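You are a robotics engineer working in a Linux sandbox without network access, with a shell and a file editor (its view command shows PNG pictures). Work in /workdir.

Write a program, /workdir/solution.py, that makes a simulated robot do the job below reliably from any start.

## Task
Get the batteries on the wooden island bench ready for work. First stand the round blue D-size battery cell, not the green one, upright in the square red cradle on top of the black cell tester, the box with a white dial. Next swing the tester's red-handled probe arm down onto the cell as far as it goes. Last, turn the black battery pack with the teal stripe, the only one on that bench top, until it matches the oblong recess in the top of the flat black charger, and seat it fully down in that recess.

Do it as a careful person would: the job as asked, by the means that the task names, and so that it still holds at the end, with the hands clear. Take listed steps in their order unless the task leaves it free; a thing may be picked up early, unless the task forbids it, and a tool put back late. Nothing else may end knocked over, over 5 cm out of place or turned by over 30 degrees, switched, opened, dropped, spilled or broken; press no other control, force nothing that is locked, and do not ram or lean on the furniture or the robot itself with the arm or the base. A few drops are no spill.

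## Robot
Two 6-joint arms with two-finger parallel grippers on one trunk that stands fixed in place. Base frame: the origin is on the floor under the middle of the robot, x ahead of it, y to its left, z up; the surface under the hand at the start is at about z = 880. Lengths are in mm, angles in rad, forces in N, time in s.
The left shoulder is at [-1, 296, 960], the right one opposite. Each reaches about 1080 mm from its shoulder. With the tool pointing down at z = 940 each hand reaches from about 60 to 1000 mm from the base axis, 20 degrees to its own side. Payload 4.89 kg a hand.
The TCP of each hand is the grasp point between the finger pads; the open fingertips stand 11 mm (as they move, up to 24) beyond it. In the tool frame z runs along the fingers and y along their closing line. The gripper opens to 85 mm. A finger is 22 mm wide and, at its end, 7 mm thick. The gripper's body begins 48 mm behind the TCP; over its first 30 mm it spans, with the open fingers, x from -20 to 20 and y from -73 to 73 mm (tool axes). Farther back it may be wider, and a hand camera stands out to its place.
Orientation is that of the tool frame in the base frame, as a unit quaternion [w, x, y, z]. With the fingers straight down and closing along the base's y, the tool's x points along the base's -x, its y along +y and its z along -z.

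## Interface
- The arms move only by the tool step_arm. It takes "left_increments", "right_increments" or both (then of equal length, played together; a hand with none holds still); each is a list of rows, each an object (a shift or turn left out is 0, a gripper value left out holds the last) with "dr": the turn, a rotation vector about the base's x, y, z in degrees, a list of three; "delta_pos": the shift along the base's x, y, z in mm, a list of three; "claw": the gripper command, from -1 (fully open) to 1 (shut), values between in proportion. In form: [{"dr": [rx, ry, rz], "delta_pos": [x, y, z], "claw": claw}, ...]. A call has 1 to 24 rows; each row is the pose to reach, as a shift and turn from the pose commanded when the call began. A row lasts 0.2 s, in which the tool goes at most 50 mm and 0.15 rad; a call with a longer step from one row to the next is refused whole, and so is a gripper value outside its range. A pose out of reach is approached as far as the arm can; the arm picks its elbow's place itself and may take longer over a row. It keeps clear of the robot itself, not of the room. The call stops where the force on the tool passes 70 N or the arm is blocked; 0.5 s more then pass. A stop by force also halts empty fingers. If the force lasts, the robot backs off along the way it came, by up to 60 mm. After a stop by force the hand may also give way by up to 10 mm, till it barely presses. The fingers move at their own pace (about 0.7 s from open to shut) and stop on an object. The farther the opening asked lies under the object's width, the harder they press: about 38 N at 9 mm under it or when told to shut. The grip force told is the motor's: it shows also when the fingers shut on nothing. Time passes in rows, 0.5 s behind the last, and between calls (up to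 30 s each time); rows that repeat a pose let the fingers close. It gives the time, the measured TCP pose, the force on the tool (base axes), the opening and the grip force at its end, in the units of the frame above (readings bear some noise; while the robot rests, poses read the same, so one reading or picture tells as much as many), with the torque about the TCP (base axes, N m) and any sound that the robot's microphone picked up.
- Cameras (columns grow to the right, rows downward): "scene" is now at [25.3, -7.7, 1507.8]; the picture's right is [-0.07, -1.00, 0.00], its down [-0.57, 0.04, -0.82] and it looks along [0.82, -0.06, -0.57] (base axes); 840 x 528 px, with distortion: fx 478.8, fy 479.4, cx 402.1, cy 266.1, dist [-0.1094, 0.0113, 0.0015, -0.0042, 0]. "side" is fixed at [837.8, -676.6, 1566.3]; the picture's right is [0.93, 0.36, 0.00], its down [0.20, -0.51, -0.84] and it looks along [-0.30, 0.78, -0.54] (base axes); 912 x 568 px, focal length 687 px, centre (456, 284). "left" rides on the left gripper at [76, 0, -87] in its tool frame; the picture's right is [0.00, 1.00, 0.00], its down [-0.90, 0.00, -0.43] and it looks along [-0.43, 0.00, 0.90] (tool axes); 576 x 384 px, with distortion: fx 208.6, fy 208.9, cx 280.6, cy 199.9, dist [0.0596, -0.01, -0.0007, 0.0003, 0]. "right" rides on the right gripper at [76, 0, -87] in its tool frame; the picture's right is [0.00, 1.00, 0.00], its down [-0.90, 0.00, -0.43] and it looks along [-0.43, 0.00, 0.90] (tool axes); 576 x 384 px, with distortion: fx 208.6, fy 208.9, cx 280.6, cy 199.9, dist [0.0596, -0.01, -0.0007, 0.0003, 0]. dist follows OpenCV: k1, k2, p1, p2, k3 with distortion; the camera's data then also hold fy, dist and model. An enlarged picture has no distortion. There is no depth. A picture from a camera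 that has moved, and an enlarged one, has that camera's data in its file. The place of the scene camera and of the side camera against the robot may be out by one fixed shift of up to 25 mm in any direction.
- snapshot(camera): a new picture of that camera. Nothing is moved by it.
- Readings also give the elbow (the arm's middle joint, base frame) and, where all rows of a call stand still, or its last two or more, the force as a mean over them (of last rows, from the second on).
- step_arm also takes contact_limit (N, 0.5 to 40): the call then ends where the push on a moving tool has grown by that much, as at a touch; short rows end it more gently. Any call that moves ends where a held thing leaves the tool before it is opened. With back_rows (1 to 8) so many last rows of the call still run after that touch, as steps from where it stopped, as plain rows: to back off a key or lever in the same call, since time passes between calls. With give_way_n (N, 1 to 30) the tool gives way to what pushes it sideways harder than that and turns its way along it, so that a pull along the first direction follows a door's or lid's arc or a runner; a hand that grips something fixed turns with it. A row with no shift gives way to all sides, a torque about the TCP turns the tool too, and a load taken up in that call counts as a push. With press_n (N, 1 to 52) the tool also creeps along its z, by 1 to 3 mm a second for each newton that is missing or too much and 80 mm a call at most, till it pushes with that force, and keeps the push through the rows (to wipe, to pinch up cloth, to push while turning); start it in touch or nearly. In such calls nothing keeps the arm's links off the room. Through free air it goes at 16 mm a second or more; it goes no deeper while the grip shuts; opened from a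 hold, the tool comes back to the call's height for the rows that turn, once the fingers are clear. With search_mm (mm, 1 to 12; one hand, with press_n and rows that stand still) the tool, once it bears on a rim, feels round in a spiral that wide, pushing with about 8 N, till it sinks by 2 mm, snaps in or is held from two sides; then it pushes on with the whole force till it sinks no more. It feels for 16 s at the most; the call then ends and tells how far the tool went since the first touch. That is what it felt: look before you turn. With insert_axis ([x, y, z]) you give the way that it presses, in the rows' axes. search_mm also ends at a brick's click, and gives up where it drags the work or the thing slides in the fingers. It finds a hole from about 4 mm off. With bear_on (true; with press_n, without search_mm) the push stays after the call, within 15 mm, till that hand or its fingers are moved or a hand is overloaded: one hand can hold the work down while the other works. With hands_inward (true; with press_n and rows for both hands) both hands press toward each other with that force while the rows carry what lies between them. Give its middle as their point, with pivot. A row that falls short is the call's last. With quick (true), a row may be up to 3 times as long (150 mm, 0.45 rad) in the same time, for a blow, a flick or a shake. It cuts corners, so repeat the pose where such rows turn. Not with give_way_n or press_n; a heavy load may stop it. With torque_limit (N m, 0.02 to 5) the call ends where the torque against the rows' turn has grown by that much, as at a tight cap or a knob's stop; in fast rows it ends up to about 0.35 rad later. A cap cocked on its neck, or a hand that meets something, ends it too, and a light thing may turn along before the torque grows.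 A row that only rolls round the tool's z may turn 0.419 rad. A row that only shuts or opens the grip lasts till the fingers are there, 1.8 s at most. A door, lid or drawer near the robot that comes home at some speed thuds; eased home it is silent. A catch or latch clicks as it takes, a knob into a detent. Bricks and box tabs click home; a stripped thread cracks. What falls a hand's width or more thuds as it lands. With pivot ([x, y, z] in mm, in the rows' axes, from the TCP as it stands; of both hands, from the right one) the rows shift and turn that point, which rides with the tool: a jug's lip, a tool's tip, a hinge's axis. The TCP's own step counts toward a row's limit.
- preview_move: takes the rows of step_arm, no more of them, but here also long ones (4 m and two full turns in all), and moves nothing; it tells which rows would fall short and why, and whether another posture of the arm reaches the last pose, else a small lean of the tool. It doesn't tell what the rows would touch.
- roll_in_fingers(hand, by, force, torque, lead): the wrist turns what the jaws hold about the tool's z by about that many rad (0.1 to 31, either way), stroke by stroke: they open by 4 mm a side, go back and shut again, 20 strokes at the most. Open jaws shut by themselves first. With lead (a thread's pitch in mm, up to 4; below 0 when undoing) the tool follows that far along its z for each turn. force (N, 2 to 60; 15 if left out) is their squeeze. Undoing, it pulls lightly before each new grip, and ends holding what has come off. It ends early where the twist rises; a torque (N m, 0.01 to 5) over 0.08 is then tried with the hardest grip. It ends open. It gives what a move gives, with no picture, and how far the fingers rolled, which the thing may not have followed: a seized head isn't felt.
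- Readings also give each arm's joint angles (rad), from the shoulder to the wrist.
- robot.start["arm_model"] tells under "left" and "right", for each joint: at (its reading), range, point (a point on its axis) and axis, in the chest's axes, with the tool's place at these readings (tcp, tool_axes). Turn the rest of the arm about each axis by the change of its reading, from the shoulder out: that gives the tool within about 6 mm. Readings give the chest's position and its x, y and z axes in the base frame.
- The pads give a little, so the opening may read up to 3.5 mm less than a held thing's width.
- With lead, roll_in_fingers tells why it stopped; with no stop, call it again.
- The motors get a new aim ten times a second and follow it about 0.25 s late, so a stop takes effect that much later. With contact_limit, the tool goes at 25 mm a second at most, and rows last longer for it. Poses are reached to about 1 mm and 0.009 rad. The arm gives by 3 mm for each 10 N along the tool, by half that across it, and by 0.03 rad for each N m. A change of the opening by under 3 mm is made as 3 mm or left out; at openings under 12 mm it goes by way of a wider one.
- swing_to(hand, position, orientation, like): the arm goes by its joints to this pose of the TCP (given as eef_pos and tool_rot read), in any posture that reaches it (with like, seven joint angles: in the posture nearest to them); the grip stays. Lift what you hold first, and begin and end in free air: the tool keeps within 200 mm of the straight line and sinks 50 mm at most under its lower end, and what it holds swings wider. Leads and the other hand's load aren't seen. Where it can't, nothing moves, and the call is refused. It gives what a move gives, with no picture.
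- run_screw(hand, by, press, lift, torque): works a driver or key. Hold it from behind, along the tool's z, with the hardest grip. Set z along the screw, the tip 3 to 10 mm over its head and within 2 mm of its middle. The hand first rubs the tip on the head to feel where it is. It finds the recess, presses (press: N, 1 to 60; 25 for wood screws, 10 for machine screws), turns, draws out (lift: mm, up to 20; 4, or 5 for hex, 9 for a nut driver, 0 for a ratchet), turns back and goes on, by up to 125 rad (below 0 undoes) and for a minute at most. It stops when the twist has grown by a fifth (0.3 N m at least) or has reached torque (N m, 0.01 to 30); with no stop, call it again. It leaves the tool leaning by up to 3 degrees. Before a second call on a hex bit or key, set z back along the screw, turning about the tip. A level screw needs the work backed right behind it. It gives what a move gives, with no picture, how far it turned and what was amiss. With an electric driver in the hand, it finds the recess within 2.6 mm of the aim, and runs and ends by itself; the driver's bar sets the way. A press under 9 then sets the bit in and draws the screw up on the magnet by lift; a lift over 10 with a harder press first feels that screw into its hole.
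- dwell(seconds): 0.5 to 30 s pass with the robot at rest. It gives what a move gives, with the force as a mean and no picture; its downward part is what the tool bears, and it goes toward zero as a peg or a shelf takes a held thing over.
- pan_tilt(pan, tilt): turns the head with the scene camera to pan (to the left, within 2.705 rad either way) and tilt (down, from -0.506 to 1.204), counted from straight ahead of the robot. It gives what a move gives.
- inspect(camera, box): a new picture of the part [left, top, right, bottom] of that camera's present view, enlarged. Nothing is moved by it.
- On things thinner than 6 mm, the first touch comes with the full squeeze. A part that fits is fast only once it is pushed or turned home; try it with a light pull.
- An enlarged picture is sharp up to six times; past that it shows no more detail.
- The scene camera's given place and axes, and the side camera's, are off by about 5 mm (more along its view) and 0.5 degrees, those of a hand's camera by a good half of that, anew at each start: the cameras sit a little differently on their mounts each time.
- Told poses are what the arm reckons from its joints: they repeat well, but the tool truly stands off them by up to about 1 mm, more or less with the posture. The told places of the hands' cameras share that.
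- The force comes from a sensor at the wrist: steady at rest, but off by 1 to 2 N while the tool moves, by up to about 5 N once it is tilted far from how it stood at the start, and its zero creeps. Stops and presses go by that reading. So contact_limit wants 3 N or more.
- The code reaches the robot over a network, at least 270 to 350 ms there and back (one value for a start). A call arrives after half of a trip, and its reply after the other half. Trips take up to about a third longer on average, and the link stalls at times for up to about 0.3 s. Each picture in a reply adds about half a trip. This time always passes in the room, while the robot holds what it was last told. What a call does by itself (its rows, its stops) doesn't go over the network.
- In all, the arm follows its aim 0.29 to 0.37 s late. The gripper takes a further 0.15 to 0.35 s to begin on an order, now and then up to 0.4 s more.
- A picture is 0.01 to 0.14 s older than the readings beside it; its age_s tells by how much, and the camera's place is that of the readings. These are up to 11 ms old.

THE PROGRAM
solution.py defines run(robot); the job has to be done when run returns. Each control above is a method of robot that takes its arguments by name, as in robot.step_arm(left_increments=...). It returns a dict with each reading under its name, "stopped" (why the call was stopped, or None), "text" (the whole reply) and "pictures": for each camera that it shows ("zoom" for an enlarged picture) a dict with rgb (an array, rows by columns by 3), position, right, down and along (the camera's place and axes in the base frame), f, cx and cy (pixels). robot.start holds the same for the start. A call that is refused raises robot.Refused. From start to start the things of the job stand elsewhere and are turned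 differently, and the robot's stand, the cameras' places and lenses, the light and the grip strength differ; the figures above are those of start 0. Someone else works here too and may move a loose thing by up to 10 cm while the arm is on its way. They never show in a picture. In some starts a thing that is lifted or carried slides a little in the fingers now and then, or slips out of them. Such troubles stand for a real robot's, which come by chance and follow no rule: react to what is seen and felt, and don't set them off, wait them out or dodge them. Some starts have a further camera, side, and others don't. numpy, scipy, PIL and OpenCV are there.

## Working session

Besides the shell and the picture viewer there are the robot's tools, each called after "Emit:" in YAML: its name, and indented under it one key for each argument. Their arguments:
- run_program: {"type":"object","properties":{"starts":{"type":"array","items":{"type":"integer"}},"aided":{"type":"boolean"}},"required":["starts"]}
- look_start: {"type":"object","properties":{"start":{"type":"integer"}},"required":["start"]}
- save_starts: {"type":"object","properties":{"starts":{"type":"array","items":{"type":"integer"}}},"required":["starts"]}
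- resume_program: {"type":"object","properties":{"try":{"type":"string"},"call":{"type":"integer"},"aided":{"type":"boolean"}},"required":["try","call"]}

Start 0 reads:
clock: 0.0
left_eef_pos: [369.4, 117.8, 1271.3]
left_tool_rot: [0.0, 0.001, 1.0, -0.002]
left_wrist_force: [0.0, 0.0, 0.0]
left_ft_torque: [0.0, 0.0, 0.0]
left_finger_gap: 85.3
left_finger_force: 0.1
left_joint angles: [0.457, -0.136, 0.0, 1.363, 1.227, 1.567, 0.456]
left_elbow: [5.0, 439.1, 1381.1]
right_eef_pos: [343.8, -180.2, 1338.6]
right_tool_rot: [0.001, -0.001, 1.0, 0.0]
right_wrist_force: [0.0, 0.0, 0.0]
right_ft_torque: [0.0, 0.0, 0.0]
right_finger_gap: 85.3
right_finger_force: 0.0
right_joint angles: [0.333, -0.209, 0.0, 1.23, 1.023, 1.571, 0.332]
right_elbow: [-26.0, -442.0, 1375.9]
chest position: [-0.2, 0.0, 960.0]
chest axes: [[1.0, 0.0002, 0.0], [-0.0002, 1.0, 0.0], [0.0, 0.0, 1.0]]
head pan, tilt: [-0.068, 0.609]
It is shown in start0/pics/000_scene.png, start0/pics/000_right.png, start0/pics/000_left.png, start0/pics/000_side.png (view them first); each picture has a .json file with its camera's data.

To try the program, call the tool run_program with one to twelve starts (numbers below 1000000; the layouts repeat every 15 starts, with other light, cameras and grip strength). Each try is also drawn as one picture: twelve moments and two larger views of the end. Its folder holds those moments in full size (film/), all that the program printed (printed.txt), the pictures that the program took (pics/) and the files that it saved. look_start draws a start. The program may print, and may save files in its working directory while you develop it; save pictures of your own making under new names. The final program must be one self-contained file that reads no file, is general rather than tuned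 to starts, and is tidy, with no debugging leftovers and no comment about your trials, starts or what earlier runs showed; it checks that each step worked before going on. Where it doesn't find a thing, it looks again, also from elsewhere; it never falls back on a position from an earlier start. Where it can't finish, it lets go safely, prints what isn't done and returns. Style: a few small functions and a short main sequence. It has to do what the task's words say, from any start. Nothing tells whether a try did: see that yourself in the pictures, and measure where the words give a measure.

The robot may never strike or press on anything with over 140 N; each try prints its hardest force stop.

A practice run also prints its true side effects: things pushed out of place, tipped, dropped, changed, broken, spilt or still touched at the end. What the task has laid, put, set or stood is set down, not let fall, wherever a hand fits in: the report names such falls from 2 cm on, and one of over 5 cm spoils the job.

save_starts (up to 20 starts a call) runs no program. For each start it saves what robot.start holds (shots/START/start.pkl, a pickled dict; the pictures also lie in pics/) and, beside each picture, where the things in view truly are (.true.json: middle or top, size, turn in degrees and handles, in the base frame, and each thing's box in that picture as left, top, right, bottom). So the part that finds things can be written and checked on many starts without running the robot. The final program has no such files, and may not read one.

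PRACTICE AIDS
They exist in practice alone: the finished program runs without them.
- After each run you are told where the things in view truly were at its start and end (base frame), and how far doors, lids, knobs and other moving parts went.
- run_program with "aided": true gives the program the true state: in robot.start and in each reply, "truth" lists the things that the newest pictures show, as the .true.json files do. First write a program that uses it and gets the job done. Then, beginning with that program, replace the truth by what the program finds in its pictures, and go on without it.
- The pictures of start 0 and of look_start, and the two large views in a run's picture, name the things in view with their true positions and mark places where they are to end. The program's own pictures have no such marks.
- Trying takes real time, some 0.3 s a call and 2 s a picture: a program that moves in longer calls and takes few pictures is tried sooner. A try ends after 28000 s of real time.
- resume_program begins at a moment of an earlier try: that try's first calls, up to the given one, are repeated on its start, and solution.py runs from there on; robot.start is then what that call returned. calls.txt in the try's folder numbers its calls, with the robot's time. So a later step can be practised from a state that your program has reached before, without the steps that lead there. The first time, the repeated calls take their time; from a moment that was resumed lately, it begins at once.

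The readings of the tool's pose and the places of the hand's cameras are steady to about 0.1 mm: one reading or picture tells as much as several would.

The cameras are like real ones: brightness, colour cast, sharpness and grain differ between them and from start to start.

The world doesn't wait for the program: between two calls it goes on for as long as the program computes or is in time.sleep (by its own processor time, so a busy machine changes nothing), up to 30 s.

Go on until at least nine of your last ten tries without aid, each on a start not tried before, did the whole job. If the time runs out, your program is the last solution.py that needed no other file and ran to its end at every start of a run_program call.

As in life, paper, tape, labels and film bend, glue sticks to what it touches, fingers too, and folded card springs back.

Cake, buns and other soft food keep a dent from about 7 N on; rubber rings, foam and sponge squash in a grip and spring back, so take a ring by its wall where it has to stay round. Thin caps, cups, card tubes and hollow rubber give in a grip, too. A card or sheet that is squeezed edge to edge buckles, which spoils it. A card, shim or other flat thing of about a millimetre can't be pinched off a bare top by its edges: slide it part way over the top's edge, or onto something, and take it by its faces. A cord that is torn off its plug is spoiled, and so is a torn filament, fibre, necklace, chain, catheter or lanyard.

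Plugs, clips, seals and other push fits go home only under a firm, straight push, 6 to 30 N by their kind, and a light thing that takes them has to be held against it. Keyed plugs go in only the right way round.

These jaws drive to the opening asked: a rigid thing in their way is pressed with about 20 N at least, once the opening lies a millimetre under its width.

```bash
cd /workdir; ls -laR . | head -60; cat start0/pics/*.json; nproc; free -g; python3 -c "import cv2, numpy, scipy; print(cv2.__version__, numpy.__version__, scipy.__version__)"; python3 --version
```

```text
.:
total 16
drwxr-xr-x  4 agent agent 4096 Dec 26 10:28 .
drwxr-xr-x 22 root  root  4096 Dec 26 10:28 ..
drwxr-xr-x  2 agent agent 4096 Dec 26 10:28 pics
drwxr-xr-x  3 agent agent 4096 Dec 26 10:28 start0

./pics:
total 8
drwxr-xr-x 2 agent agent 4096 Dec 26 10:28 .
drwxr-xr-x 4 agent agent 4096 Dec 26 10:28 ..

./start0:
total 12
drwxr-xr-x 3 agent agent 4096 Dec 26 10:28 .
drwxr-xr-x 4 agent agent 4096 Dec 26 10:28 ..
drwxr-xr-x 2 agent agent 4096 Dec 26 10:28 pics

./start0/pics:
total 2064
drwxr-xr-x 2 agent agent   4096 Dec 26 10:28 .
drwxr-xr-x 3 agent agent   4096 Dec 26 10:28 ..
-rw-r--r-- 1 agent agent    271 Jan  1  1970 000_left.json
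-rw-r--r-- 1 agent agent 300413 Jan  1  1970 000_left.png
-rw-r--r-- 1 agent agent    271 Jan  1  1970 000_right.json
-rw-r--r-- 1 agent agent 312117 Jan  1  1970 000_right.png
-rw-r--r-- 1 agent agent    274 Jan  1  1970 000_scene.json
-rw-r--r-- 1 agent agent 690968 Jan  1  1970 000_scene.png
-rw-r--r-- 1 agent agent    195 Jan  1  1970 000_side.json
-rw-r--r-- 1 agent agent 777052 Jan  1  1970 000_side.png
{"position": [293.8, 117.4, 1358.2], "right": [0.003, 1.0, -0.0025], "down": [0.9028, -0.0016, 0.4302], "along": [0.4301, -0.0036, -0.9028], "f": 208.6, "cx": 280.6, "cy": 199.9, "fy": 208.9, "dist": [0.0596, -0.01, -0.0007, 0.0003, 0], "model": "radial", "age_s": 0.054}{"position": [267.2, -181.5, 1425.6], "right": [0.0002, 1.0, 0.0001], "down": [0.9019, -0.0003, 0.4319], "along": [0.4319, 0.0001, -0.9019], "f": 208.6, "cx": 280.6, "cy": 199.9, "fy": 208.9, "dist": [0.0596, -0.01, -0.0007, 0.0003, 0], "model": "radial", "age_s": 0.025}{"position": [25.3, -7.7, 1507.8], "right": [-0.0684, -0.9977, 0.0], "down": [-0.5705, 0.0391, -0.8204], "along": [0.8185, -0.0561, -0.5718], "f": 478.8, "cx": 402.1, "cy": 266.1, "fy": 479.4, "dist": [-0.1094, 0.0113, 0.0015, -0.0042, 0], "model": "radial", "age_s": 0.042}{"position": [837.8, -676.6, 1566.3], "right": [0.9329, 0.3602, 0.0], "down": [0.1958, -0.5071, -0.8393], "along": [-0.3023, 0.783, -0.5436], "f": 686.6, "cx": 456.0, "cy": 284.0, "age_s": 0.046}2
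               total        used        free      shared  buff/cache   available
Mem:               3           0           3           0           0           3
Swap:              0           0           0
4.12.0 2.3.5 1.16.1
Python 3.13.15
```

View /workdir/start0/pics/000_scene.png

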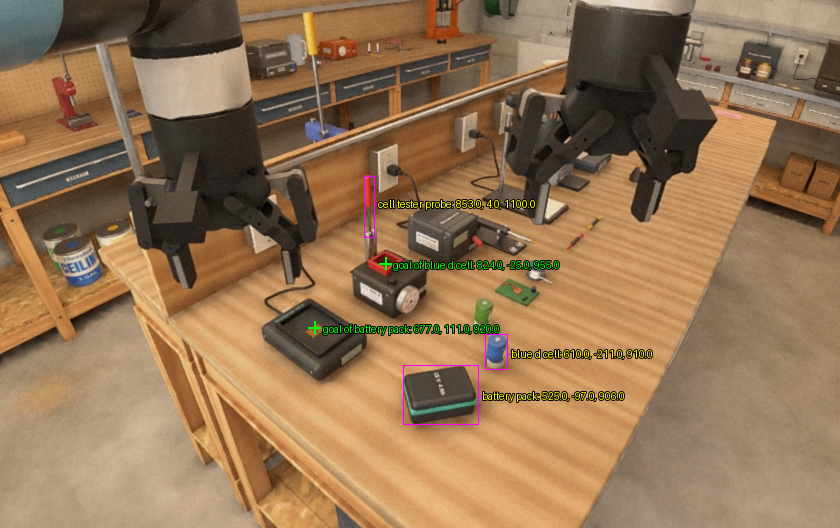

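View /workdir/start0/pics/000_side.png

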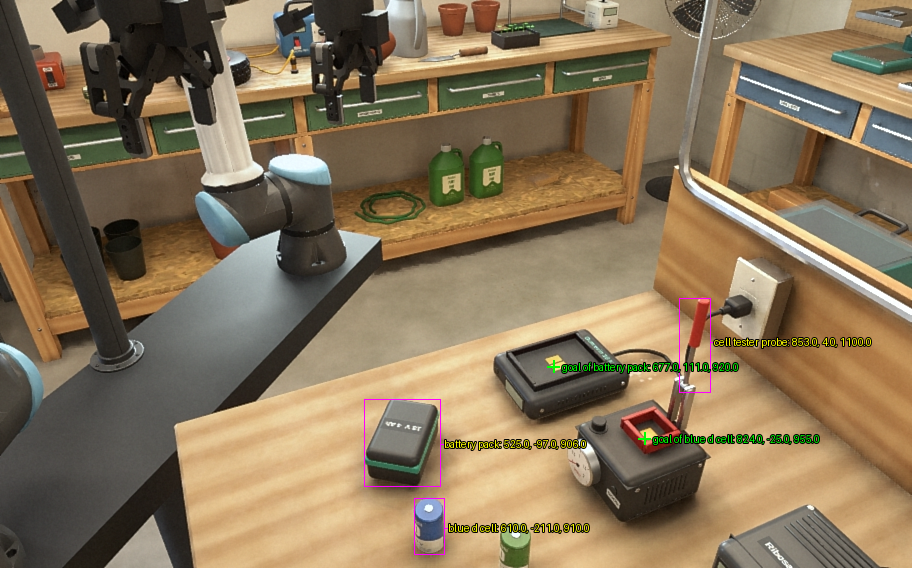

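View /workdir/start0/pics/000_left.png

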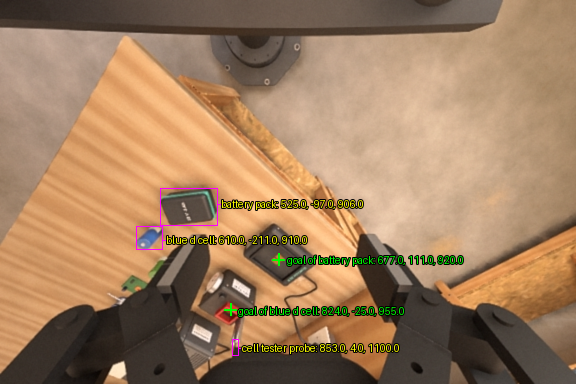

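View /workdir/start0/pics/000_right.png

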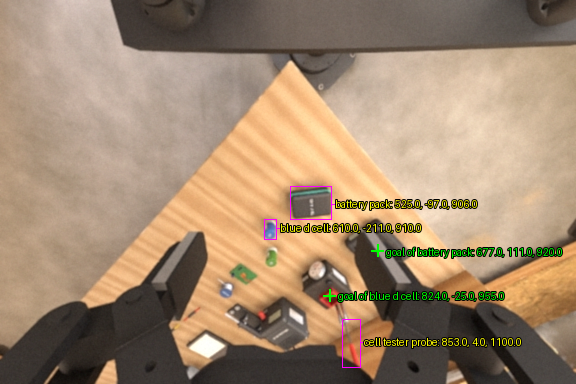

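Emit:
save_starts:
  starts: [0,1,2,3,4,5,6,7,8,9,10,11,12,13,14,15,16,17,18,19]

```text
shots/0: start.pkl, pics/000_scene.true.json, pics/000_right.true.json, pics/000_left.true.json, pics/000_side.true.json
shots/1: start.pkl, pics/000_scene.true.json, pics/000_right.true.json, pics/000_left.true.json, pics/000_side.true.json
shots/2: start.pkl, pics/000_scene.true.json, pics/000_right.true.json, pics/000_left.true.json, pics/000_side.true.json
shots/3: start.pkl, pics/000_scene.true.json, pics/000_right.true.json, pics/000_left.true.json, pics/000_side.true.json
shots/4: start.pkl, pics/000_scene.true.json, pics/000_right.true.json, pics/000_left.true.json, pics/000_side.true.json
shots/5: start.pkl, pics/000_scene.true.json, pics/000_right.true.json, pics/000_left.true.json, pics/000_side.true.json
shots/6: start.pkl, pics/000_scene.true.json, pics/000_right.true.json, pics/000_left.true.json, pics/000_side.true.json
shots/7: start.pkl, pics/000_scene.true.json, pics/000_right.true.json, pics/000_left.true.json, pics/000_side.true.json
shots/8: start.pkl, pics/000_scene.true.json, pics/000_right.true.json, pics/000_left.true.json, pics/000_side.true.json
shots/9: start.pkl, pics/000_scene.true.json, pics/000_right.true.json, pics/000_left.true.json, pics/000_side.true.json
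shots/10: start.pkl, pics/000_scene.true.json, pics/000_right.true.json, pics/000_left.true.json, pics/000_side.true.json
shots/11: start.pkl, pics/000_scene.true.json, pics/000_right.true.json, pics/000_left.true.json, pics/000_side.true.json
shots/12: start.pkl, pics/000_scene.true.json, pics/000_right.true.json, pics/000_left.true.json, pics/000_side.true.json
shots/13: start.pkl, pics/000_scene.true.json, pics/000_right.true.json, pics/000_left.true.json, pics/000_side.true.json
shots/14: start.pkl, pics/000_scene.true.json, pics/000_right.true.json, pics/000_left.true.json, pics/000_side.true.json
shots/15: start.pkl, pics/000_scene.true.json, pics/000_right.true.json, pics/000_left.true.json, pics/000_side.true.json
shots/16: start.pkl, pics/000_scene.true.json, pics/000_right.true.json, pics/000_left.true.json, pics/000_side.true.json
shots/17: start.pkl, pics/000_scene.true.json, pics/000_right.true.json, pics/000_left.true.json, pics/000_side.true.json
shots/18: start.pkl, pics/000_scene.true.json, pics/000_right.true.json, pics/000_left.true.json, pics/000_side.true.json
shots/19: start.pkl, pics/000_scene.true.json, pics/000_right.true.json, pics/000_left.true.json, pics/000_side.true.json
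```

```bash
cd /workdir; ls -R shots/0 shots/1; cat shots/0/pics/000_scene.true.json; echo; cat shots/0/pics/000_side.true.json; echo; python3 -c "
import pickle
s=pickle.load(open('shots/0/start.pkl','rb'))
for k,v in s.items():
    if k=='pictures':
        for c,p in v.items(): print(c,{a:(b if a!='rgb' else b.shape) for a,b in p.items()})
    else: print(k,':',v)
"
```

```text
shots/0:
pics
start.pkl

shots/0/pics:
000_left.json
000_left.png
000_left.true.json
000_right.json
000_right.png
000_right.true.json
000_scene.json
000_scene.png
000_scene.true.json
000_side.json
000_side.png
000_side.true.json

shots/1:
pics
start.pkl

shots/1/pics:
000_left.json
000_left.png
000_left.true.json
000_right.json
000_right.png
000_right.true.json
000_scene.json
000_scene.png
000_scene.true.json
000_side.json
000_side.png
000_side.true.json
{"time_s": 0.0, "things": [{"name": "blue d cell", "centre": [610.0, -211.0, 910.0], "size": [33.0, 33.0, 60.0], "yaw": -36.0, "tilt": 0, "foot_top_z": [880.0, 940.0], "box": [485, 334, 507, 369]}, {"name": "cell tester cradle", "top": [824.0, -25.0, 955.0], "size": [39.0, 39.0], "yaw": -45.0}, {"name": "cell tester probe", "centre": [853.0, 4.0, 1100.0], "handles": [[853.0, 4.0, 1111.0]], "moves": "turns", "axis": [0.71, -0.71, 0.0], "pivot": [853.0, 4.0, 1017.0], "now": 0.0, "shut_open": [0.0, 90.0], "box": [364, 176, 374, 237]}, {"name": "battery pack", "centre": [525.0, -97.0, 906.0], "size": [70.0, 106.0, 52.0], "yaw": -172.0, "tilt": 0, "foot_top_z": [880.0, 932.0], "box": [403, 365, 478, 424]}, {"name": "charger dock", "top": [677.0, 111.0, 920.0], "size": [76.0, 112.0], "yaw": -45.0}]}
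{"time_s": 0.0, "things": [{"name": "blue d cell", "centre": [610.0, -211.0, 910.0], "size": [33.0, 33.0, 60.0], "yaw": -36.0, "tilt": 0, "foot_top_z": [880.0, 940.0], "box": [414, 498, 444, 554]}, {"name": "cell tester cradle", "top": [824.0, -25.0, 955.0], "size": [39.0, 39.0], "yaw": -45.0}, {"name": "cell tester probe", "centre": [853.0, 4.0, 1100.0], "handles": [[853.0, 4.0, 1111.0]], "moves": "turns", "axis": [0.71, -0.71, 0.0], "pivot": [853.0, 4.0, 1017.0], "now": 0.0, "shut_open": [0.0, 90.0], "box": [679, 298, 710, 392]}, {"name": "battery pack", "centre": [525.0, -97.0, 906.0], "size": [70.0, 106.0, 52.0], "yaw": -172.0, "tilt": 0, "foot_top_z": [880.0, 932.0], "box": [364, 399, 440, 486]}, {"name": "charger dock", "top": [677.0, 111.0, 920.0], "size": [76.0, 112.0], "yaw": -45.0}]}
stopped : None
text : clock: 0.0
left_eef_pos: [369.4, 117.8, 1271.3]
left_tool_rot: [0.0, 0.001, 1.0, -0.002]
left_wrist_force: [0.0, 0.0, 0.0]
left_ft_torque: [0.0, 0.0, 0.0]
left_finger_gap: 85.3
left_finger_force: 0.1
left_joint angles: [0.457, -0.136, 0.0, 1.363, 1.227, 1.567, 0.456]
left_elbow: [5.0, 439.1, 1381.1]
right_eef_pos: [343.8, -180.2, 1338.6]
right_tool_rot: [0.001, -0.001, 1.0, 0.0]
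right_wrist_force: [0.0, 0.0, 0.0]
right_ft_torque: [0.0, 0.0, 0.0]
right_finger_gap: 85.3
right_finger_force: 0.0
right_joint angles: [0.333, -0.209, 0.0, 1.23, 1.023, 1.571, 0.332]
right_elbow: [-26.0, -442.0, 1375.9]
chest position: [-0.2, 0.0, 960.0]
chest axes: [[1.0, 0.0002, 0.0], [-0.0002, 1.0, 0.0], [0.0, 0.0, 1.0]]
head pan, tilt: [-0.068, 0.609]
clock : 0.0
left_eef_pos : [369.4, 117.8, 1271.3]
left_tool_rot : [0.0, 0.001, 1.0, -0.002]
left_wrist_force : [0.0, 0.0, 0.0]
left_ft_torque : [0.0, 0.0, 0.0]
left_finger_gap : 85.3
left_finger_force : 0.1
left_joint angles : [0.457, -0.136, 0.0, 1.363, 1.227, 1.567, 0.456]
left_elbow : [5.0, 439.1, 1381.1]
right_eef_pos : [343.8, -180.2, 1338.6]
right_tool_rot : [0.001, -0.001, 1.0, 0.0]
right_wrist_force : [0.0, 0.0, 0.0]
right_ft_torque : [0.0, 0.0, 0.0]
right_finger_gap : 85.3
right_finger_force : 0.0
right_joint angles : [0.333, -0.209, 0.0, 1.23, 1.023, 1.571, 0.332]
right_elbow : [-26.0, -442.0, 1375.9]
chest position : [-0.2, 0.0, 960.0]
chest axes : [[1.0, 0.0002, 0.0], [-0.0002, 1.0, 0.0], [0.0, 0.0, 1.0]]
head pan, tilt : [-0.068, 0.609]
scene {'position': array([  25.3,   -7.7, 1507.8]), 'right': array([-0.0684, -0.9977,  0.    ]), 'down': array([-0.5705,  0.0391, -0.8204]), 'along': array([ 0.8185, -0.0561, -0.5718]), 'f': 478.8, 'cx': 402.1, 'cy': 266.1, 'fy': 479.4, 'dist': array([-0.1094,  0.0113,  0.0015, -0.0042,  0.    ]), 'model': 'radial', 'age_s': 0.042, 'rgb': (528, 840, 3)}
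right {'position': array([ 267.2, -181.5, 1425.6]), 'right': array([2.e-04, 1.e+00, 1.e-04]), 'down': array([ 9.019e-01, -3.000e-04,  4.319e-01]), 'along': array([ 4.319e-01,  1.000e-04, -9.019e-01]), 'f': 208.6, 'cx': 280.6, 'cy': 199.9, 'fy': 208.9, 'dist': array([ 0.0596, -0.01  , -0.0007,  0.0003,  0.    ]), 'model': 'radial', 'age_s': 0.025, 'rgb': (384, 576, 3)}
left {'position': array([ 293.8,  117.4, 1358.2]), 'right': array([ 0.003 ,  1.    , -0.0025]), 'down': array([ 0.9028, -0.0016,  0.4302]), 'along': array([ 0.4301, -0.0036, -0.9028]), 'f': 208.6, 'cx': 280.6, 'cy': 199.9, 'fy': 208.9, 'dist': array([ 0.0596, -0.01  , -0.0007,  0.0003,  0.    ]), 'model': 'radial', 'age_s': 0.054, 'rgb': (384, 576, 3)}
side {'position': array([ 837.8, -676.6, 1566.3]), 'right': array([0.9329, 0.3602, 0.    ]), 'down': array([ 0.1958, -0.5071, -0.8393]), 'along': array([-0.3023,  0.783 , -0.5436]), 'f': 686.6, 'cx': 456.0, 'cy': 284.0, 'age_s': 0.046, 'rgb': (568, 912, 3)}
arm_model : {'left': {'at': [0.45745, -0.13683, 0.0, 1.36345, 1.22766, 1.56818, 0.45588], 'range': [[-2.96706, 2.96706], [-1.65806, 1.95477], [0.0, 0.0], [0.03491, 2.86234], [-1.15192, 4.76475], [-2.96706, 2.96706], [-3.05433, 3.05433]], 'point': [[60.0, 420.0, 0.0], [-0.9, 296.2, 0.0], [-0.9, 296.2, 0.0], [4.9, 439.3, 421.0], [336.0, 276.4, 553.3], [279.9, 162.4, 553.3], [369.6, 118.0, 453.4]], 'axis': [[0.0, 0.0, -1.0], [0.4416, 0.8972, 0.0], [0.0, 0.0, 0.0], [0.4416, 0.8972, 0.0], [-0.4416, -0.8972, 0.0], [0.8972, -0.4416, 0.001], [0.0002, 0.0028, 1.0]], 'slides': [False, False, False, False, False, False, False], 'tcp': [369.5, 117.6, 311.4], 'tool_axes': [[-1.0, 0.0015, 0.0002], [0.0015, 1.0, -0.0028], [-0.0002, -0.0028, -1.0]]}, 'right': {'at': [0.33301, -0.20944, 0.0, 1.23081, 1.02294, 1.57149, 0.33161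], 'range': [[-2.96706, 2.96706], [-1.65806, 1.95477], [0.0, 0.0], [0.03491, 2.86234], [-1.15192, 4.76475], [-2.96706, 2.96706], [-3.05433, 3.05433]], 'point': [[60.0, -420.0, 0.0], [14.9, -289.6, 0.0], [14.9, -289.6, 0.0], [-25.8, -442.3, 415.7], [290.2, -333.0, 620.4], [248.7, -213.0, 620.4], [343.3, -180.3, 520.6]], 'axis': [[0.0, 0.0, 1.0], [-0.3268, 0.9451, 0.0], [0.0, 0.0, 0.0], [-0.3268, 0.9451, 0.0], [0.3268, -0.9451, 0.0], [-0.9451, -0.3268, -0.0015], [0.0017, -0.0002, -1.0]], 'slides': [False, False, False, False, False, False, False], 'tcp': [343.6, -180.3, 378.5], 'tool_axes': [[-1.0, -0.0013, -0.0017], [-0.0013, 1.0, -0.0002], [0.0017, -0.0002, -1.0]]}}
```

```bash
cd /workdir; cat > show.py <<'E'
import pickle, json, glob, numpy as np
for i in range(20):
    s=pickle.load(open(f'shots/{i}/start.pkl','rb'))
    T={}
    for f in glob.glob(f'shots/{i}/pics/*.true.json'):
        for t in json.load(open(f))['things']: T[t['name']]=t
    print(i, list(s['pictures']), s['left_eef_pos'], s['right_eef_pos'], s['head pan, tilt'], s['chest position'], s['pictures']['scene']['position'], s['pictures']['scene']['f'],s['pictures']['left']['f'])
    for n,t in T.items():
        print('    ',n,{k:v for k,v in t.items() if k not in('name','box','moves','shut_open')})
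E
python3 show.py
python3 -c "
from PIL import Image
for k in range(4):
    W=Image.new('RGB',(1680,1056))
    for j in range(4):
        W.paste(Image.open(f'shots/{k*4+j}/pics/000_scene.png').resize((840,528)),((j%2)*840,(j//2)*528))
    W.save(f'/tmp/m{k}.png')
"
```

```text
0 ['scene', 'right', 'left', 'side'] [369.4, 117.8, 1271.3] [343.8, -180.2, 1338.6] [-0.068, 0.609] [-0.2, 0.0, 960.0] [  25.3   -7.7 1507.8] 478.8 208.6
     blue d cell {'centre': [610.0, -211.0, 910.0], 'size': [33.0, 33.0, 60.0], 'yaw': -36.0, 'tilt': 0, 'foot_top_z': [880.0, 940.0]}
     cell tester cradle {'top': [824.0, -25.0, 955.0], 'size': [39.0, 39.0], 'yaw': -45.0}
     cell tester probe {'centre': [853.0, 4.0, 1100.0], 'handles': [[853.0, 4.0, 1111.0]], 'axis': [0.71, -0.71, 0.0], 'pivot': [853.0, 4.0, 1017.0], 'now': 0.0}
     battery pack {'centre': [525.0, -97.0, 906.0], 'size': [70.0, 106.0, 52.0], 'yaw': -172.0, 'tilt': 0, 'foot_top_z': [880.0, 932.0]}
     charger dock {'top': [677.0, 111.0, 920.0], 'size': [76.0, 112.0], 'yaw': -45.0}
1 ['scene', 'right', 'left', 'side'] [373.1, 106.6, 1292.0] [363.2, -135.9, 1271.2] [-0.038, 0.785] [0.0, 0.1, 960.1] [  15.3   -3.8 1488.8] 425.3 208.6
     blue d cell {'centre': [637.0, -228.0, 910.0], 'size': [33.0, 33.0, 60.0], 'yaw': 40.0, 'tilt': 0, 'foot_top_z': [880.0, 940.0]}
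     cell tester cradle {'top': [824.0, -25.0, 955.0], 'size': [39.0, 39.0], 'yaw': -45.0}
     cell tester probe {'centre': [853.0, 4.0, 1100.0], 'handles': [[853.0, 4.0, 1111.0]], 'axis': [0.71, -0.71, 0.0], 'pivot': [853.0, 4.0, 1017.0], 'now': 0.0}
     battery pack {'centre': [554.0, 1.0, 906.0], 'size': [70.0, 106.0, 52.0], 'yaw': 131.0, 'tilt': 0, 'foot_top_z': [880.0, 932.0]}
     charger dock {'top': [677.0, 111.0, 920.0], 'size': [76.0, 112.0], 'yaw': -45.0}
2 ['scene', 'right', 'left', 'side'] [359.5, 146.3, 1271.7] [411.2, -235.9, 1271.3] [-0.059, 0.675] [-0.1, -0.0, 960.0] [  22.    -6.5 1500.4] 442.9 208.6
     blue d cell {'centre': [583.0, -262.0, 910.0], 'size': [33.0, 33.0, 60.0], 'yaw': 56.0, 'tilt': 0, 'foot_top_z': [880.0, 940.0]}
     cell tester cradle {'top': [788.0, -60.0, 955.0], 'size': [39.0, 39.0], 'yaw': -45.0}
     cell tester probe {'centre': [817.0, -31.0, 1100.0], 'handles': [[817.0, -31.0, 1111.0]], 'axis': [0.71, -0.71, 0.0], 'pivot': [817.0, -31.0, 1017.0], 'now': 0.0}
     battery pack {'centre': [486.0, -91.0, 906.0], 'size': [70.0, 106.0, 52.0], 'yaw': 59.0, 'tilt': 0, 'foot_top_z': [880.0, 932.0]}
     charger dock {'top': [641.0, 76.0, 920.0], 'size': [76.0, 112.0], 'yaw': -45.0}
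     green d cell {'centre': [675.0, -244.0, 910.0], 'size': [33.0, 33.0, 60.0], 'yaw': -45.0, 'tilt': 0, 'foot_top_z': [880.0, 940.0]}
3 ['scene', 'right', 'left', 'side'] [377.5, 89.8, 1332.1] [424.9, -210.6, 1271.5] [0.026, 0.56] [-0.0, 0.0, 960.0] [  27.6    3.  1513.1] 438.7 208.6
     blue d cell {'centre': [744.0, -202.0, 910.0], 'size': [33.0, 33.0, 60.0], 'yaw': -81.0, 'tilt': 0, 'foot_top_z': [880.0, 940.0]}
     cell tester cradle {'top': [824.0, -95.0, 955.0], 'size': [39.0, 39.0], 'yaw': -45.0}
     cell tester probe {'centre': [853.0, -66.0, 1100.0], 'handles': [[853.0, -66.0, 1111.0]], 'axis': [0.71, -0.71, 0.0], 'pivot': [853.0, -66.0, 1017.0], 'now': 0.0}
     battery pack {'centre': [552.0, -161.0, 906.0], 'size': [70.0, 106.0, 52.0], 'yaw': 21.0, 'tilt': 0, 'foot_top_z': [880.0, 932.0]}
     charger dock {'top': [677.0, 40.0, 920.0], 'size': [76.0, 112.0], 'yaw': -45.0}
4 ['scene', 'right', 'left', 'side'] [372.4, 108.6, 1271.0] [408.5, -240.6, 1271.3] [0.068, 0.766] [0.0, -0.1, 959.8] [  16.6    7.  1490.8] 473.9 208.6
     blue d cell {'centre': [753.0, -145.0, 910.0], 'size': [33.0, 33.0, 60.0], 'yaw': 58.0, 'tilt': 0, 'foot_top_z': [880.0, 940.0]}
     cell tester cradle {'top': [824.0, -25.0, 955.0], 'size': [39.0, 39.0], 'yaw': -45.0}
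     cell tester probe {'centre': [853.0, 4.0, 1100.0], 'handles': [[853.0, 4.0, 1111.0]], 'axis': [0.71, -0.71, 0.0], 'pivot': [853.0, 4.0, 1017.0], 'now': 0.0}
     battery pack {'centre': [552.0, -91.0, 906.0], 'size': [70.0, 106.0, 52.0], 'yaw': 123.0, 'tilt': 0, 'foot_top_z': [880.0, 932.0]}
     charger dock {'top': [677.0, 111.0, 920.0], 'size': [76.0, 112.0], 'yaw': -45.0}
5 ['scene', 'right', 'left', 'side'] [367.1, 125.9, 1306.3] [361.2, -142.7, 1271.8] [0.07, 0.717] [0.0, 0.0, 959.8] [  19.6    7.5 1495.9] 523.4 208.6
     blue d cell {'centre': [735.0, -146.0, 910.0], 'size': [33.0, 33.0, 60.0], 'yaw': -156.0, 'tilt': 0, 'foot_top_z': [880.0, 940.0]}
     cell tester cradle {'top': [824.0, -25.0, 955.0], 'size': [39.0, 39.0], 'yaw': -45.0}
     cell tester probe {'centre': [853.0, 4.0, 1100.0], 'handles': [[853.0, 4.0, 1111.0]], 'axis': [0.71, -0.71, 0.0], 'pivot': [853.0, 4.0, 1017.0], 'now': 0.0}
     battery pack {'centre': [487.0, -81.0, 906.0], 'size': [70.0, 106.0, 52.0], 'yaw': 78.0, 'tilt': 0, 'foot_top_z': [880.0, 932.0]}
     charger dock {'top': [677.0, 111.0, 920.0], 'size': [76.0, 112.0], 'yaw': -45.0}
6 ['scene', 'right', 'left', 'side'] [371.9, 109.9, 1301.8] [332.2, -200.3, 1316.9] [-0.063, 0.588] [-0.2, -0.2, 960.1] [  26.3   -7.  1510.1] 480.0 208.6
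     blue d cell {'centre': [733.0, -339.0, 910.0], 'size': [33.0, 33.0, 60.0], 'yaw': -38.0, 'tilt': 0, 'foot_top_z': [880.0, 940.0]}
     cell tester cradle {'top': [824.0, -25.0, 955.0], 'size': [39.0, 39.0], 'yaw': -45.0}
     cell tester probe {'centre': [853.0, 4.0, 1100.0], 'handles': [[853.0, 4.0, 1111.0]], 'axis': [0.71, -0.71, 0.0], 'pivot': [853.0, 4.0, 1017.0], 'now': 0.0}
     battery pack {'centre': [489.0, -95.0, 906.0], 'size': [70.0, 106.0, 52.0], 'yaw': -40.0, 'tilt': 0, 'foot_top_z': [880.0, 932.0]}
     charger dock {'top': [677.0, 111.0, 920.0], 'size': [76.0, 112.0], 'yaw': -45.0}
7 ['scene', 'right', 'left', 'side'] [369.0, 119.5, 1271.3] [434.5, -191.4, 1271.7] [0.021, 0.625] [0.0, 0.0, 960.2] [  24.8    2.3 1506. ] 456.0 208.6
     blue d cell {'centre': [595.0, -153.0, 910.0], 'size': [33.0, 33.0, 60.0], 'yaw': -70.0, 'tilt': 0, 'foot_top_z': [880.0, 940.0]}
     cell tester cradle {'top': [788.0, -60.0, 955.0], 'size': [39.0, 39.0], 'yaw': -45.0}
     cell tester probe {'centre': [817.0, -31.0, 1100.0], 'handles': [[817.0, -31.0, 1111.0]], 'axis': [0.71, -0.71, 0.0], 'pivot': [817.0, -31.0, 1017.0], 'now': 0.0}
     battery pack {'centre': [506.0, -63.0, 906.0], 'size': [70.0, 106.0, 52.0], 'yaw': 88.0, 'tilt': 0, 'foot_top_z': [880.0, 932.0]}
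     charger dock {'top': [641.0, 76.0, 920.0], 'size': [76.0, 112.0], 'yaw': -45.0}
     green d cell {'centre': [675.0, -244.0, 910.0], 'size': [33.0, 33.0, 60.0], 'yaw': -45.0, 'tilt': 0, 'foot_top_z': [880.0, 940.0]}
     cell test button {'centre': [728.0, -71.0, 962.0], 'handles': [[728.0, -71.0, 968.0]], 'axis': [0.0, 0.0, -1.0], 'now': -0.0}
8 ['scene', 'right', 'left', 'side'] [381.7, 71.2, 1295.5] [457.4, -324.1, 1271.6] [-0.105, 0.756] [0.1, -0.1, 960.1] [  16.9  -10.8 1492. ] 473.5 208.6
     blue d cell {'centre': [827.0, -285.0, 910.0], 'size': [33.0, 33.0, 60.0], 'yaw': -172.0, 'tilt': 0, 'foot_top_z': [880.0, 940.0]}
     cell tester cradle {'top': [788.0, -60.0, 955.0], 'size': [39.0, 39.0], 'yaw': -45.0}
     cell tester probe {'centre': [817.0, -31.0, 1100.0], 'handles': [[817.0, -31.0, 1111.0]], 'axis': [0.71, -0.71, 0.0], 'pivot': [817.0, -31.0, 1017.0], 'now': 0.0}
     battery pack {'centre': [633.0, -156.0, 906.0], 'size': [70.0, 106.0, 52.0], 'yaw': 95.0, 'tilt': 0, 'foot_top_z': [880.0, 932.0]}
     charger dock {'top': [641.0, 76.0, 920.0], 'size': [76.0, 112.0], 'yaw': -45.0}
     green d cell {'centre': [675.0, -244.0, 910.0], 'size': [33.0, 33.0, 60.0], 'yaw': -45.0, 'tilt': 0, 'foot_top_z': [880.0, 940.0]}
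9 ['scene', 'right', 'left', 'side'] [341.2, 185.5, 1301.3] [358.1, -150.0, 1271.2] [-0.215, 0.714] [-0.1, -0.0, 959.9] [  17.5  -22.5 1496.3] 514.9 208.6
     blue d cell {'centre': [629.0, 5.0, 910.0], 'size': [33.0, 33.0, 60.0], 'yaw': 91.0, 'tilt': 0, 'foot_top_z': [880.0, 940.0]}
     cell tester cradle {'top': [859.0, 11.0, 955.0], 'size': [39.0, 39.0], 'yaw': -45.0}
     cell tester probe {'centre': [888.0, 40.0, 1100.0], 'handles': [[888.0, 40.0, 1111.0]], 'axis': [0.71, -0.71, 0.0], 'pivot': [888.0, 40.0, 1017.0], 'now': 0.0}
     battery pack {'centre': [576.0, -88.0, 906.0], 'size': [70.0, 106.0, 52.0], 'yaw': 119.0, 'tilt': 0, 'foot_top_z': [880.0, 932.0]}
     charger dock {'top': [712.0, 147.0, 920.0], 'size': [76.0, 112.0], 'yaw': -45.0}
10 ['scene', 'right', 'left', 'side'] [373.4, 106.7, 1296.5] [415.3, -229.3, 1270.7] [-0.105, 0.728] [-0.1, 0.2, 959.9] [  18.6  -11.  1494.9] 509.3 208.6
     blue d cell {'centre': [688.0, -257.0, 910.0], 'size': [33.0, 33.0, 60.0], 'yaw': -46.0, 'tilt': 0, 'foot_top_z': [880.0, 940.0]}
     cell tester cradle {'top': [824.0, -25.0, 955.0], 'size': [39.0, 39.0], 'yaw': -45.0}
     cell tester probe {'centre': [853.0, 4.0, 1100.0], 'handles': [[853.0, 4.0, 1111.0]], 'axis': [0.71, -0.71, 0.0], 'pivot': [853.0, 4.0, 1017.0], 'now': 0.0}
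     battery pack {'centre': [600.0, -86.0, 906.0], 'size': [70.0, 106.0, 52.0], 'yaw': -23.0, 'tilt': 0, 'foot_top_z': [880.0, 932.0]}
     charger dock {'top': [677.0, 111.0, 920.0], 'size': [76.0, 112.0], 'yaw': -45.0}
11 ['scene', 'right', 'left', 'side'] [360.7, 142.5, 1332.4] [363.7, -135.8, 1271.0] [-0.353, 0.805] [-0.1, 0.1, 960.0] [   8.   -34.6 1486.9] 461.7 208.6
     blue d cell {'centre': [690.0, -283.0, 910.0], 'size': [33.0, 33.0, 60.0], 'yaw': -36.0, 'tilt': 0, 'foot_top_z': [880.0, 940.0]}
     cell tester cradle {'top': [824.0, -25.0, 955.0], 'size': [39.0, 39.0], 'yaw': -45.0}
     cell tester probe {'centre': [853.0, 4.0, 1100.0], 'handles': [[853.0, 4.0, 1111.0]], 'axis': [0.71, -0.71, 0.0], 'pivot': [853.0, 4.0, 1017.0], 'now': 0.0}
     battery pack {'centre': [566.0, -2.0, 906.0], 'size': [70.0, 106.0, 52.0], 'yaw': 90.0, 'tilt': 0, 'foot_top_z': [880.0, 932.0]}
     charger dock {'top': [677.0, 111.0, 920.0], 'size': [76.0, 112.0], 'yaw': -45.0}
12 ['scene', 'right', 'left', 'side'] [369.0, 119.9, 1318.9] [350.3, -166.8, 1300.8] [0.164, 0.651] [-0.1, -0.1, 959.9] [  21.9   17.8 1503.1] 469.5 208.6
     blue d cell {'centre': [769.0, -191.0, 910.0], 'size': [33.0, 33.0, 60.0], 'yaw': 130.0, 'tilt': 0, 'foot_top_z': [880.0, 940.0]}
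     cell tester cradle {'top': [824.0, -25.0, 955.0], 'size': [39.0, 39.0], 'yaw': -45.0}
     cell tester probe {'centre': [853.0, 4.0, 1100.0], 'handles': [[853.0, 4.0, 1111.0]], 'axis': [0.71, -0.71, 0.0], 'pivot': [853.0, 4.0, 1017.0], 'now': 0.0}
     battery pack {'centre': [578.0, -34.0, 906.0], 'size': [70.0, 106.0, 52.0], 'yaw': 143.0, 'tilt': 0, 'foot_top_z': [880.0, 932.0]}
     charger dock {'top': [677.0, 111.0, 920.0], 'size': [76.0, 112.0], 'yaw': -45.0}
13 ['scene', 'right', 'left', 'side'] [432.2, 194.8, 1270.9] [399.9, -254.5, 1271.1] [0.003, 0.768] [0.1, 0.1, 959.8] [1.6600e+01 5.0000e-01 1.4907e+03] 513.7 208.6
     blue d cell {'centre': [783.0, -216.0, 910.0], 'size': [33.0, 33.0, 60.0], 'yaw': -57.0, 'tilt': 0, 'foot_top_z': [880.0, 940.0]}
     cell tester cradle {'top': [824.0, -25.0, 955.0], 'size': [39.0, 39.0], 'yaw': -45.0}
     cell tester probe {'centre': [853.0, 4.0, 1100.0], 'handles': [[853.0, 4.0, 1111.0]], 'axis': [0.71, -0.71, 0.0], 'pivot': [853.0, 4.0, 1017.0], 'now': 0.0}
     battery pack {'centre': [513.0, -120.0, 906.0], 'size': [70.0, 106.0, 52.0], 'yaw': 98.0, 'tilt': 0, 'foot_top_z': [880.0, 932.0]}
     charger dock {'top': [677.0, 111.0, 920.0], 'size': [76.0, 112.0], 'yaw': -45.0}
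14 ['scene', 'right', 'left', 'side'] [427.2, 206.1, 1271.3] [412.3, -234.3, 1271.2] [0.216, 0.742] [0.0, 0.0, 960.0] [  15.9   22.3 1493.4] 476.8 208.6
     blue d cell {'centre': [798.0, -186.0, 910.0], 'size': [33.0, 33.0, 60.0], 'yaw': 9.0, 'tilt': 0, 'foot_top_z': [880.0, 940.0]}
     cell tester cradle {'top': [824.0, -25.0, 955.0], 'size': [39.0, 39.0], 'yaw': -45.0}
     cell tester probe {'centre': [853.0, 4.0, 1100.0], 'handles': [[853.0, 4.0, 1111.0]], 'axis': [0.71, -0.71, 0.0], 'pivot': [853.0, 4.0, 1017.0], 'now': 0.0}
     battery pack {'centre': [603.0, -70.0, 906.0], 'size': [70.0, 106.0, 52.0], 'yaw': 101.0, 'tilt': 0, 'foot_top_z': [880.0, 932.0]}
     charger dock {'top': [677.0, 111.0, 920.0], 'size': [76.0, 112.0], 'yaw': -45.0}
15 ['scene', 'right', 'left', 'side'] [368.2, 122.3, 1308.0] [362.7, -139.4, 1271.3] [0.211, 0.773] [0.2, -0.0, 960.0] [  14.    21.5 1490.1] 519.9 208.6
     blue d cell {'centre': [610.0, -211.0, 910.0], 'size': [33.0, 33.0, 60.0], 'yaw': -36.0, 'tilt': 0, 'foot_top_z': [880.0, 940.0]}
     cell tester cradle {'top': [824.0, -25.0, 955.0], 'size': [39.0, 39.0], 'yaw': -45.0}
     cell tester probe {'centre': [853.0, 4.0, 1100.0], 'handles': [[853.0, 4.0, 1111.0]], 'axis': [0.71, -0.71, 0.0], 'pivot': [853.0, 4.0, 1017.0], 'now': 0.0}
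     battery pack {'centre': [525.0, -97.0, 906.0], 'size': [70.0, 106.0, 52.0], 'yaw': -172.0, 'tilt': 0, 'foot_top_z': [880.0, 932.0]}
     charger dock {'top': [677.0, 111.0, 920.0], 'size': [76.0, 112.0], 'yaw': -45.0}
16 ['scene', 'right', 'left', 'side'] [358.3, 148.6, 1301.2] [362.3, -139.0, 1271.0] [-0.206, 0.763] [-0.0, -0.2, 960.0] [  14.8  -21.2 1491.3] 484.4 208.6
     blue d cell {'centre': [637.0, -228.0, 910.0], 'size': [33.0, 33.0, 60.0], 'yaw': 40.0, 'tilt': 0, 'foot_top_z': [880.0, 940.0]}
     cell tester cradle {'top': [824.0, -25.0, 955.0], 'size': [39.0, 39.0], 'yaw': -45.0}
     cell tester probe {'centre': [853.0, 4.0, 1100.0], 'handles': [[853.0, 4.0, 1111.0]], 'axis': [0.71, -0.71, 0.0], 'pivot': [853.0, 4.0, 1017.0], 'now': 0.0}
     battery pack {'centre': [554.0, 2.0, 906.0], 'size': [70.0, 106.0, 52.0], 'yaw': 131.0, 'tilt': 0, 'foot_top_z': [880.0, 932.0]}
     charger dock {'top': [677.0, 111.0, 920.0], 'size': [76.0, 112.0], 'yaw': -45.0}
17 ['scene', 'right', 'left', 'side'] [371.5, 112.5, 1271.1] [339.3, -187.9, 1350.1] [-0.244, 0.744] [-0.1, -0.1, 960.0] [  15.1  -25.2 1493.2] 440.9 208.6
     blue d cell {'centre': [583.0, -262.0, 910.0], 'size': [33.0, 33.0, 60.0], 'yaw': 56.0, 'tilt': 0, 'foot_top_z': [880.0, 940.0]}
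     cell tester cradle {'top': [788.0, -60.0, 955.0], 'size': [39.0, 39.0], 'yaw': -45.0}
     cell tester probe {'centre': [817.0, -31.0, 1100.0], 'handles': [[817.0, -31.0, 1111.0]], 'axis': [0.71, -0.71, 0.0], 'pivot': [817.0, -31.0, 1017.0], 'now': 0.0}
     battery pack {'centre': [486.0, -91.0, 906.0], 'size': [70.0, 106.0, 52.0], 'yaw': 59.0, 'tilt': 0, 'foot_top_z': [880.0, 932.0]}
     charger dock {'top': [641.0, 76.0, 920.0], 'size': [76.0, 112.0], 'yaw': -45.0}
18 ['scene', 'right', 'left', 'side'] [379.2, 78.0, 1302.4] [340.3, -186.8, 1338.4] [0.08, 0.67] [0.0, 0.1, 960.1] [  22.     8.8 1500.9] 487.9 208.6
     blue d cell {'centre': [744.0, -202.0, 910.0], 'size': [33.0, 33.0, 60.0], 'yaw': -81.0, 'tilt': 0, 'foot_top_z': [880.0, 940.0]}
     cell tester cradle {'top': [824.0, -95.0, 955.0], 'size': [39.0, 39.0], 'yaw': -45.0}
     cell tester probe {'centre': [853.0, -66.0, 1100.0], 'handles': [[853.0, -66.0, 1111.0]], 'axis': [0.71, -0.71, 0.0], 'pivot': [853.0, -66.0, 1017.0], 'now': 0.0}
     battery pack {'centre': [552.0, -161.0, 906.0], 'size': [70.0, 106.0, 52.0], 'yaw': 21.0, 'tilt': 0, 'foot_top_z': [880.0, 932.0]}
     charger dock {'top': [677.0, 40.0, 920.0], 'size': [76.0, 112.0], 'yaw': -45.0}
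19 ['scene', 'right', 'left', 'side'] [355.5, 154.9, 1319.5] [412.8, -233.3, 1271.4] [-0.056, 0.754] [-0.1, 0.1, 960.0] [  17.4   -5.7 1492.1] 522.5 208.6
     blue d cell {'centre': [753.0, -145.0, 910.0], 'size': [33.0, 33.0, 60.0], 'yaw': 58.0, 'tilt': 0, 'foot_top_z': [880.0, 940.0]}
     cell tester cradle {'top': [824.0, -25.0, 955.0], 'size': [39.0, 39.0], 'yaw': -45.0}
     cell tester probe {'centre': [853.0, 4.0, 1100.0], 'handles': [[853.0, 4.0, 1111.0]], 'axis': [0.71, -0.71, 0.0], 'pivot': [853.0, 4.0, 1017.0], 'now': 0.0}
     battery pack {'centre': [552.0, -91.0, 906.0], 'size': [70.0, 106.0, 52.0], 'yaw': 123.0, 'tilt': 0, 'foot_top_z': [880.0, 932.0]}
     charger dock {'top': [677.0, 111.0, 920.0], 'size': [76.0, 112.0], 'yaw': -45.0}
```

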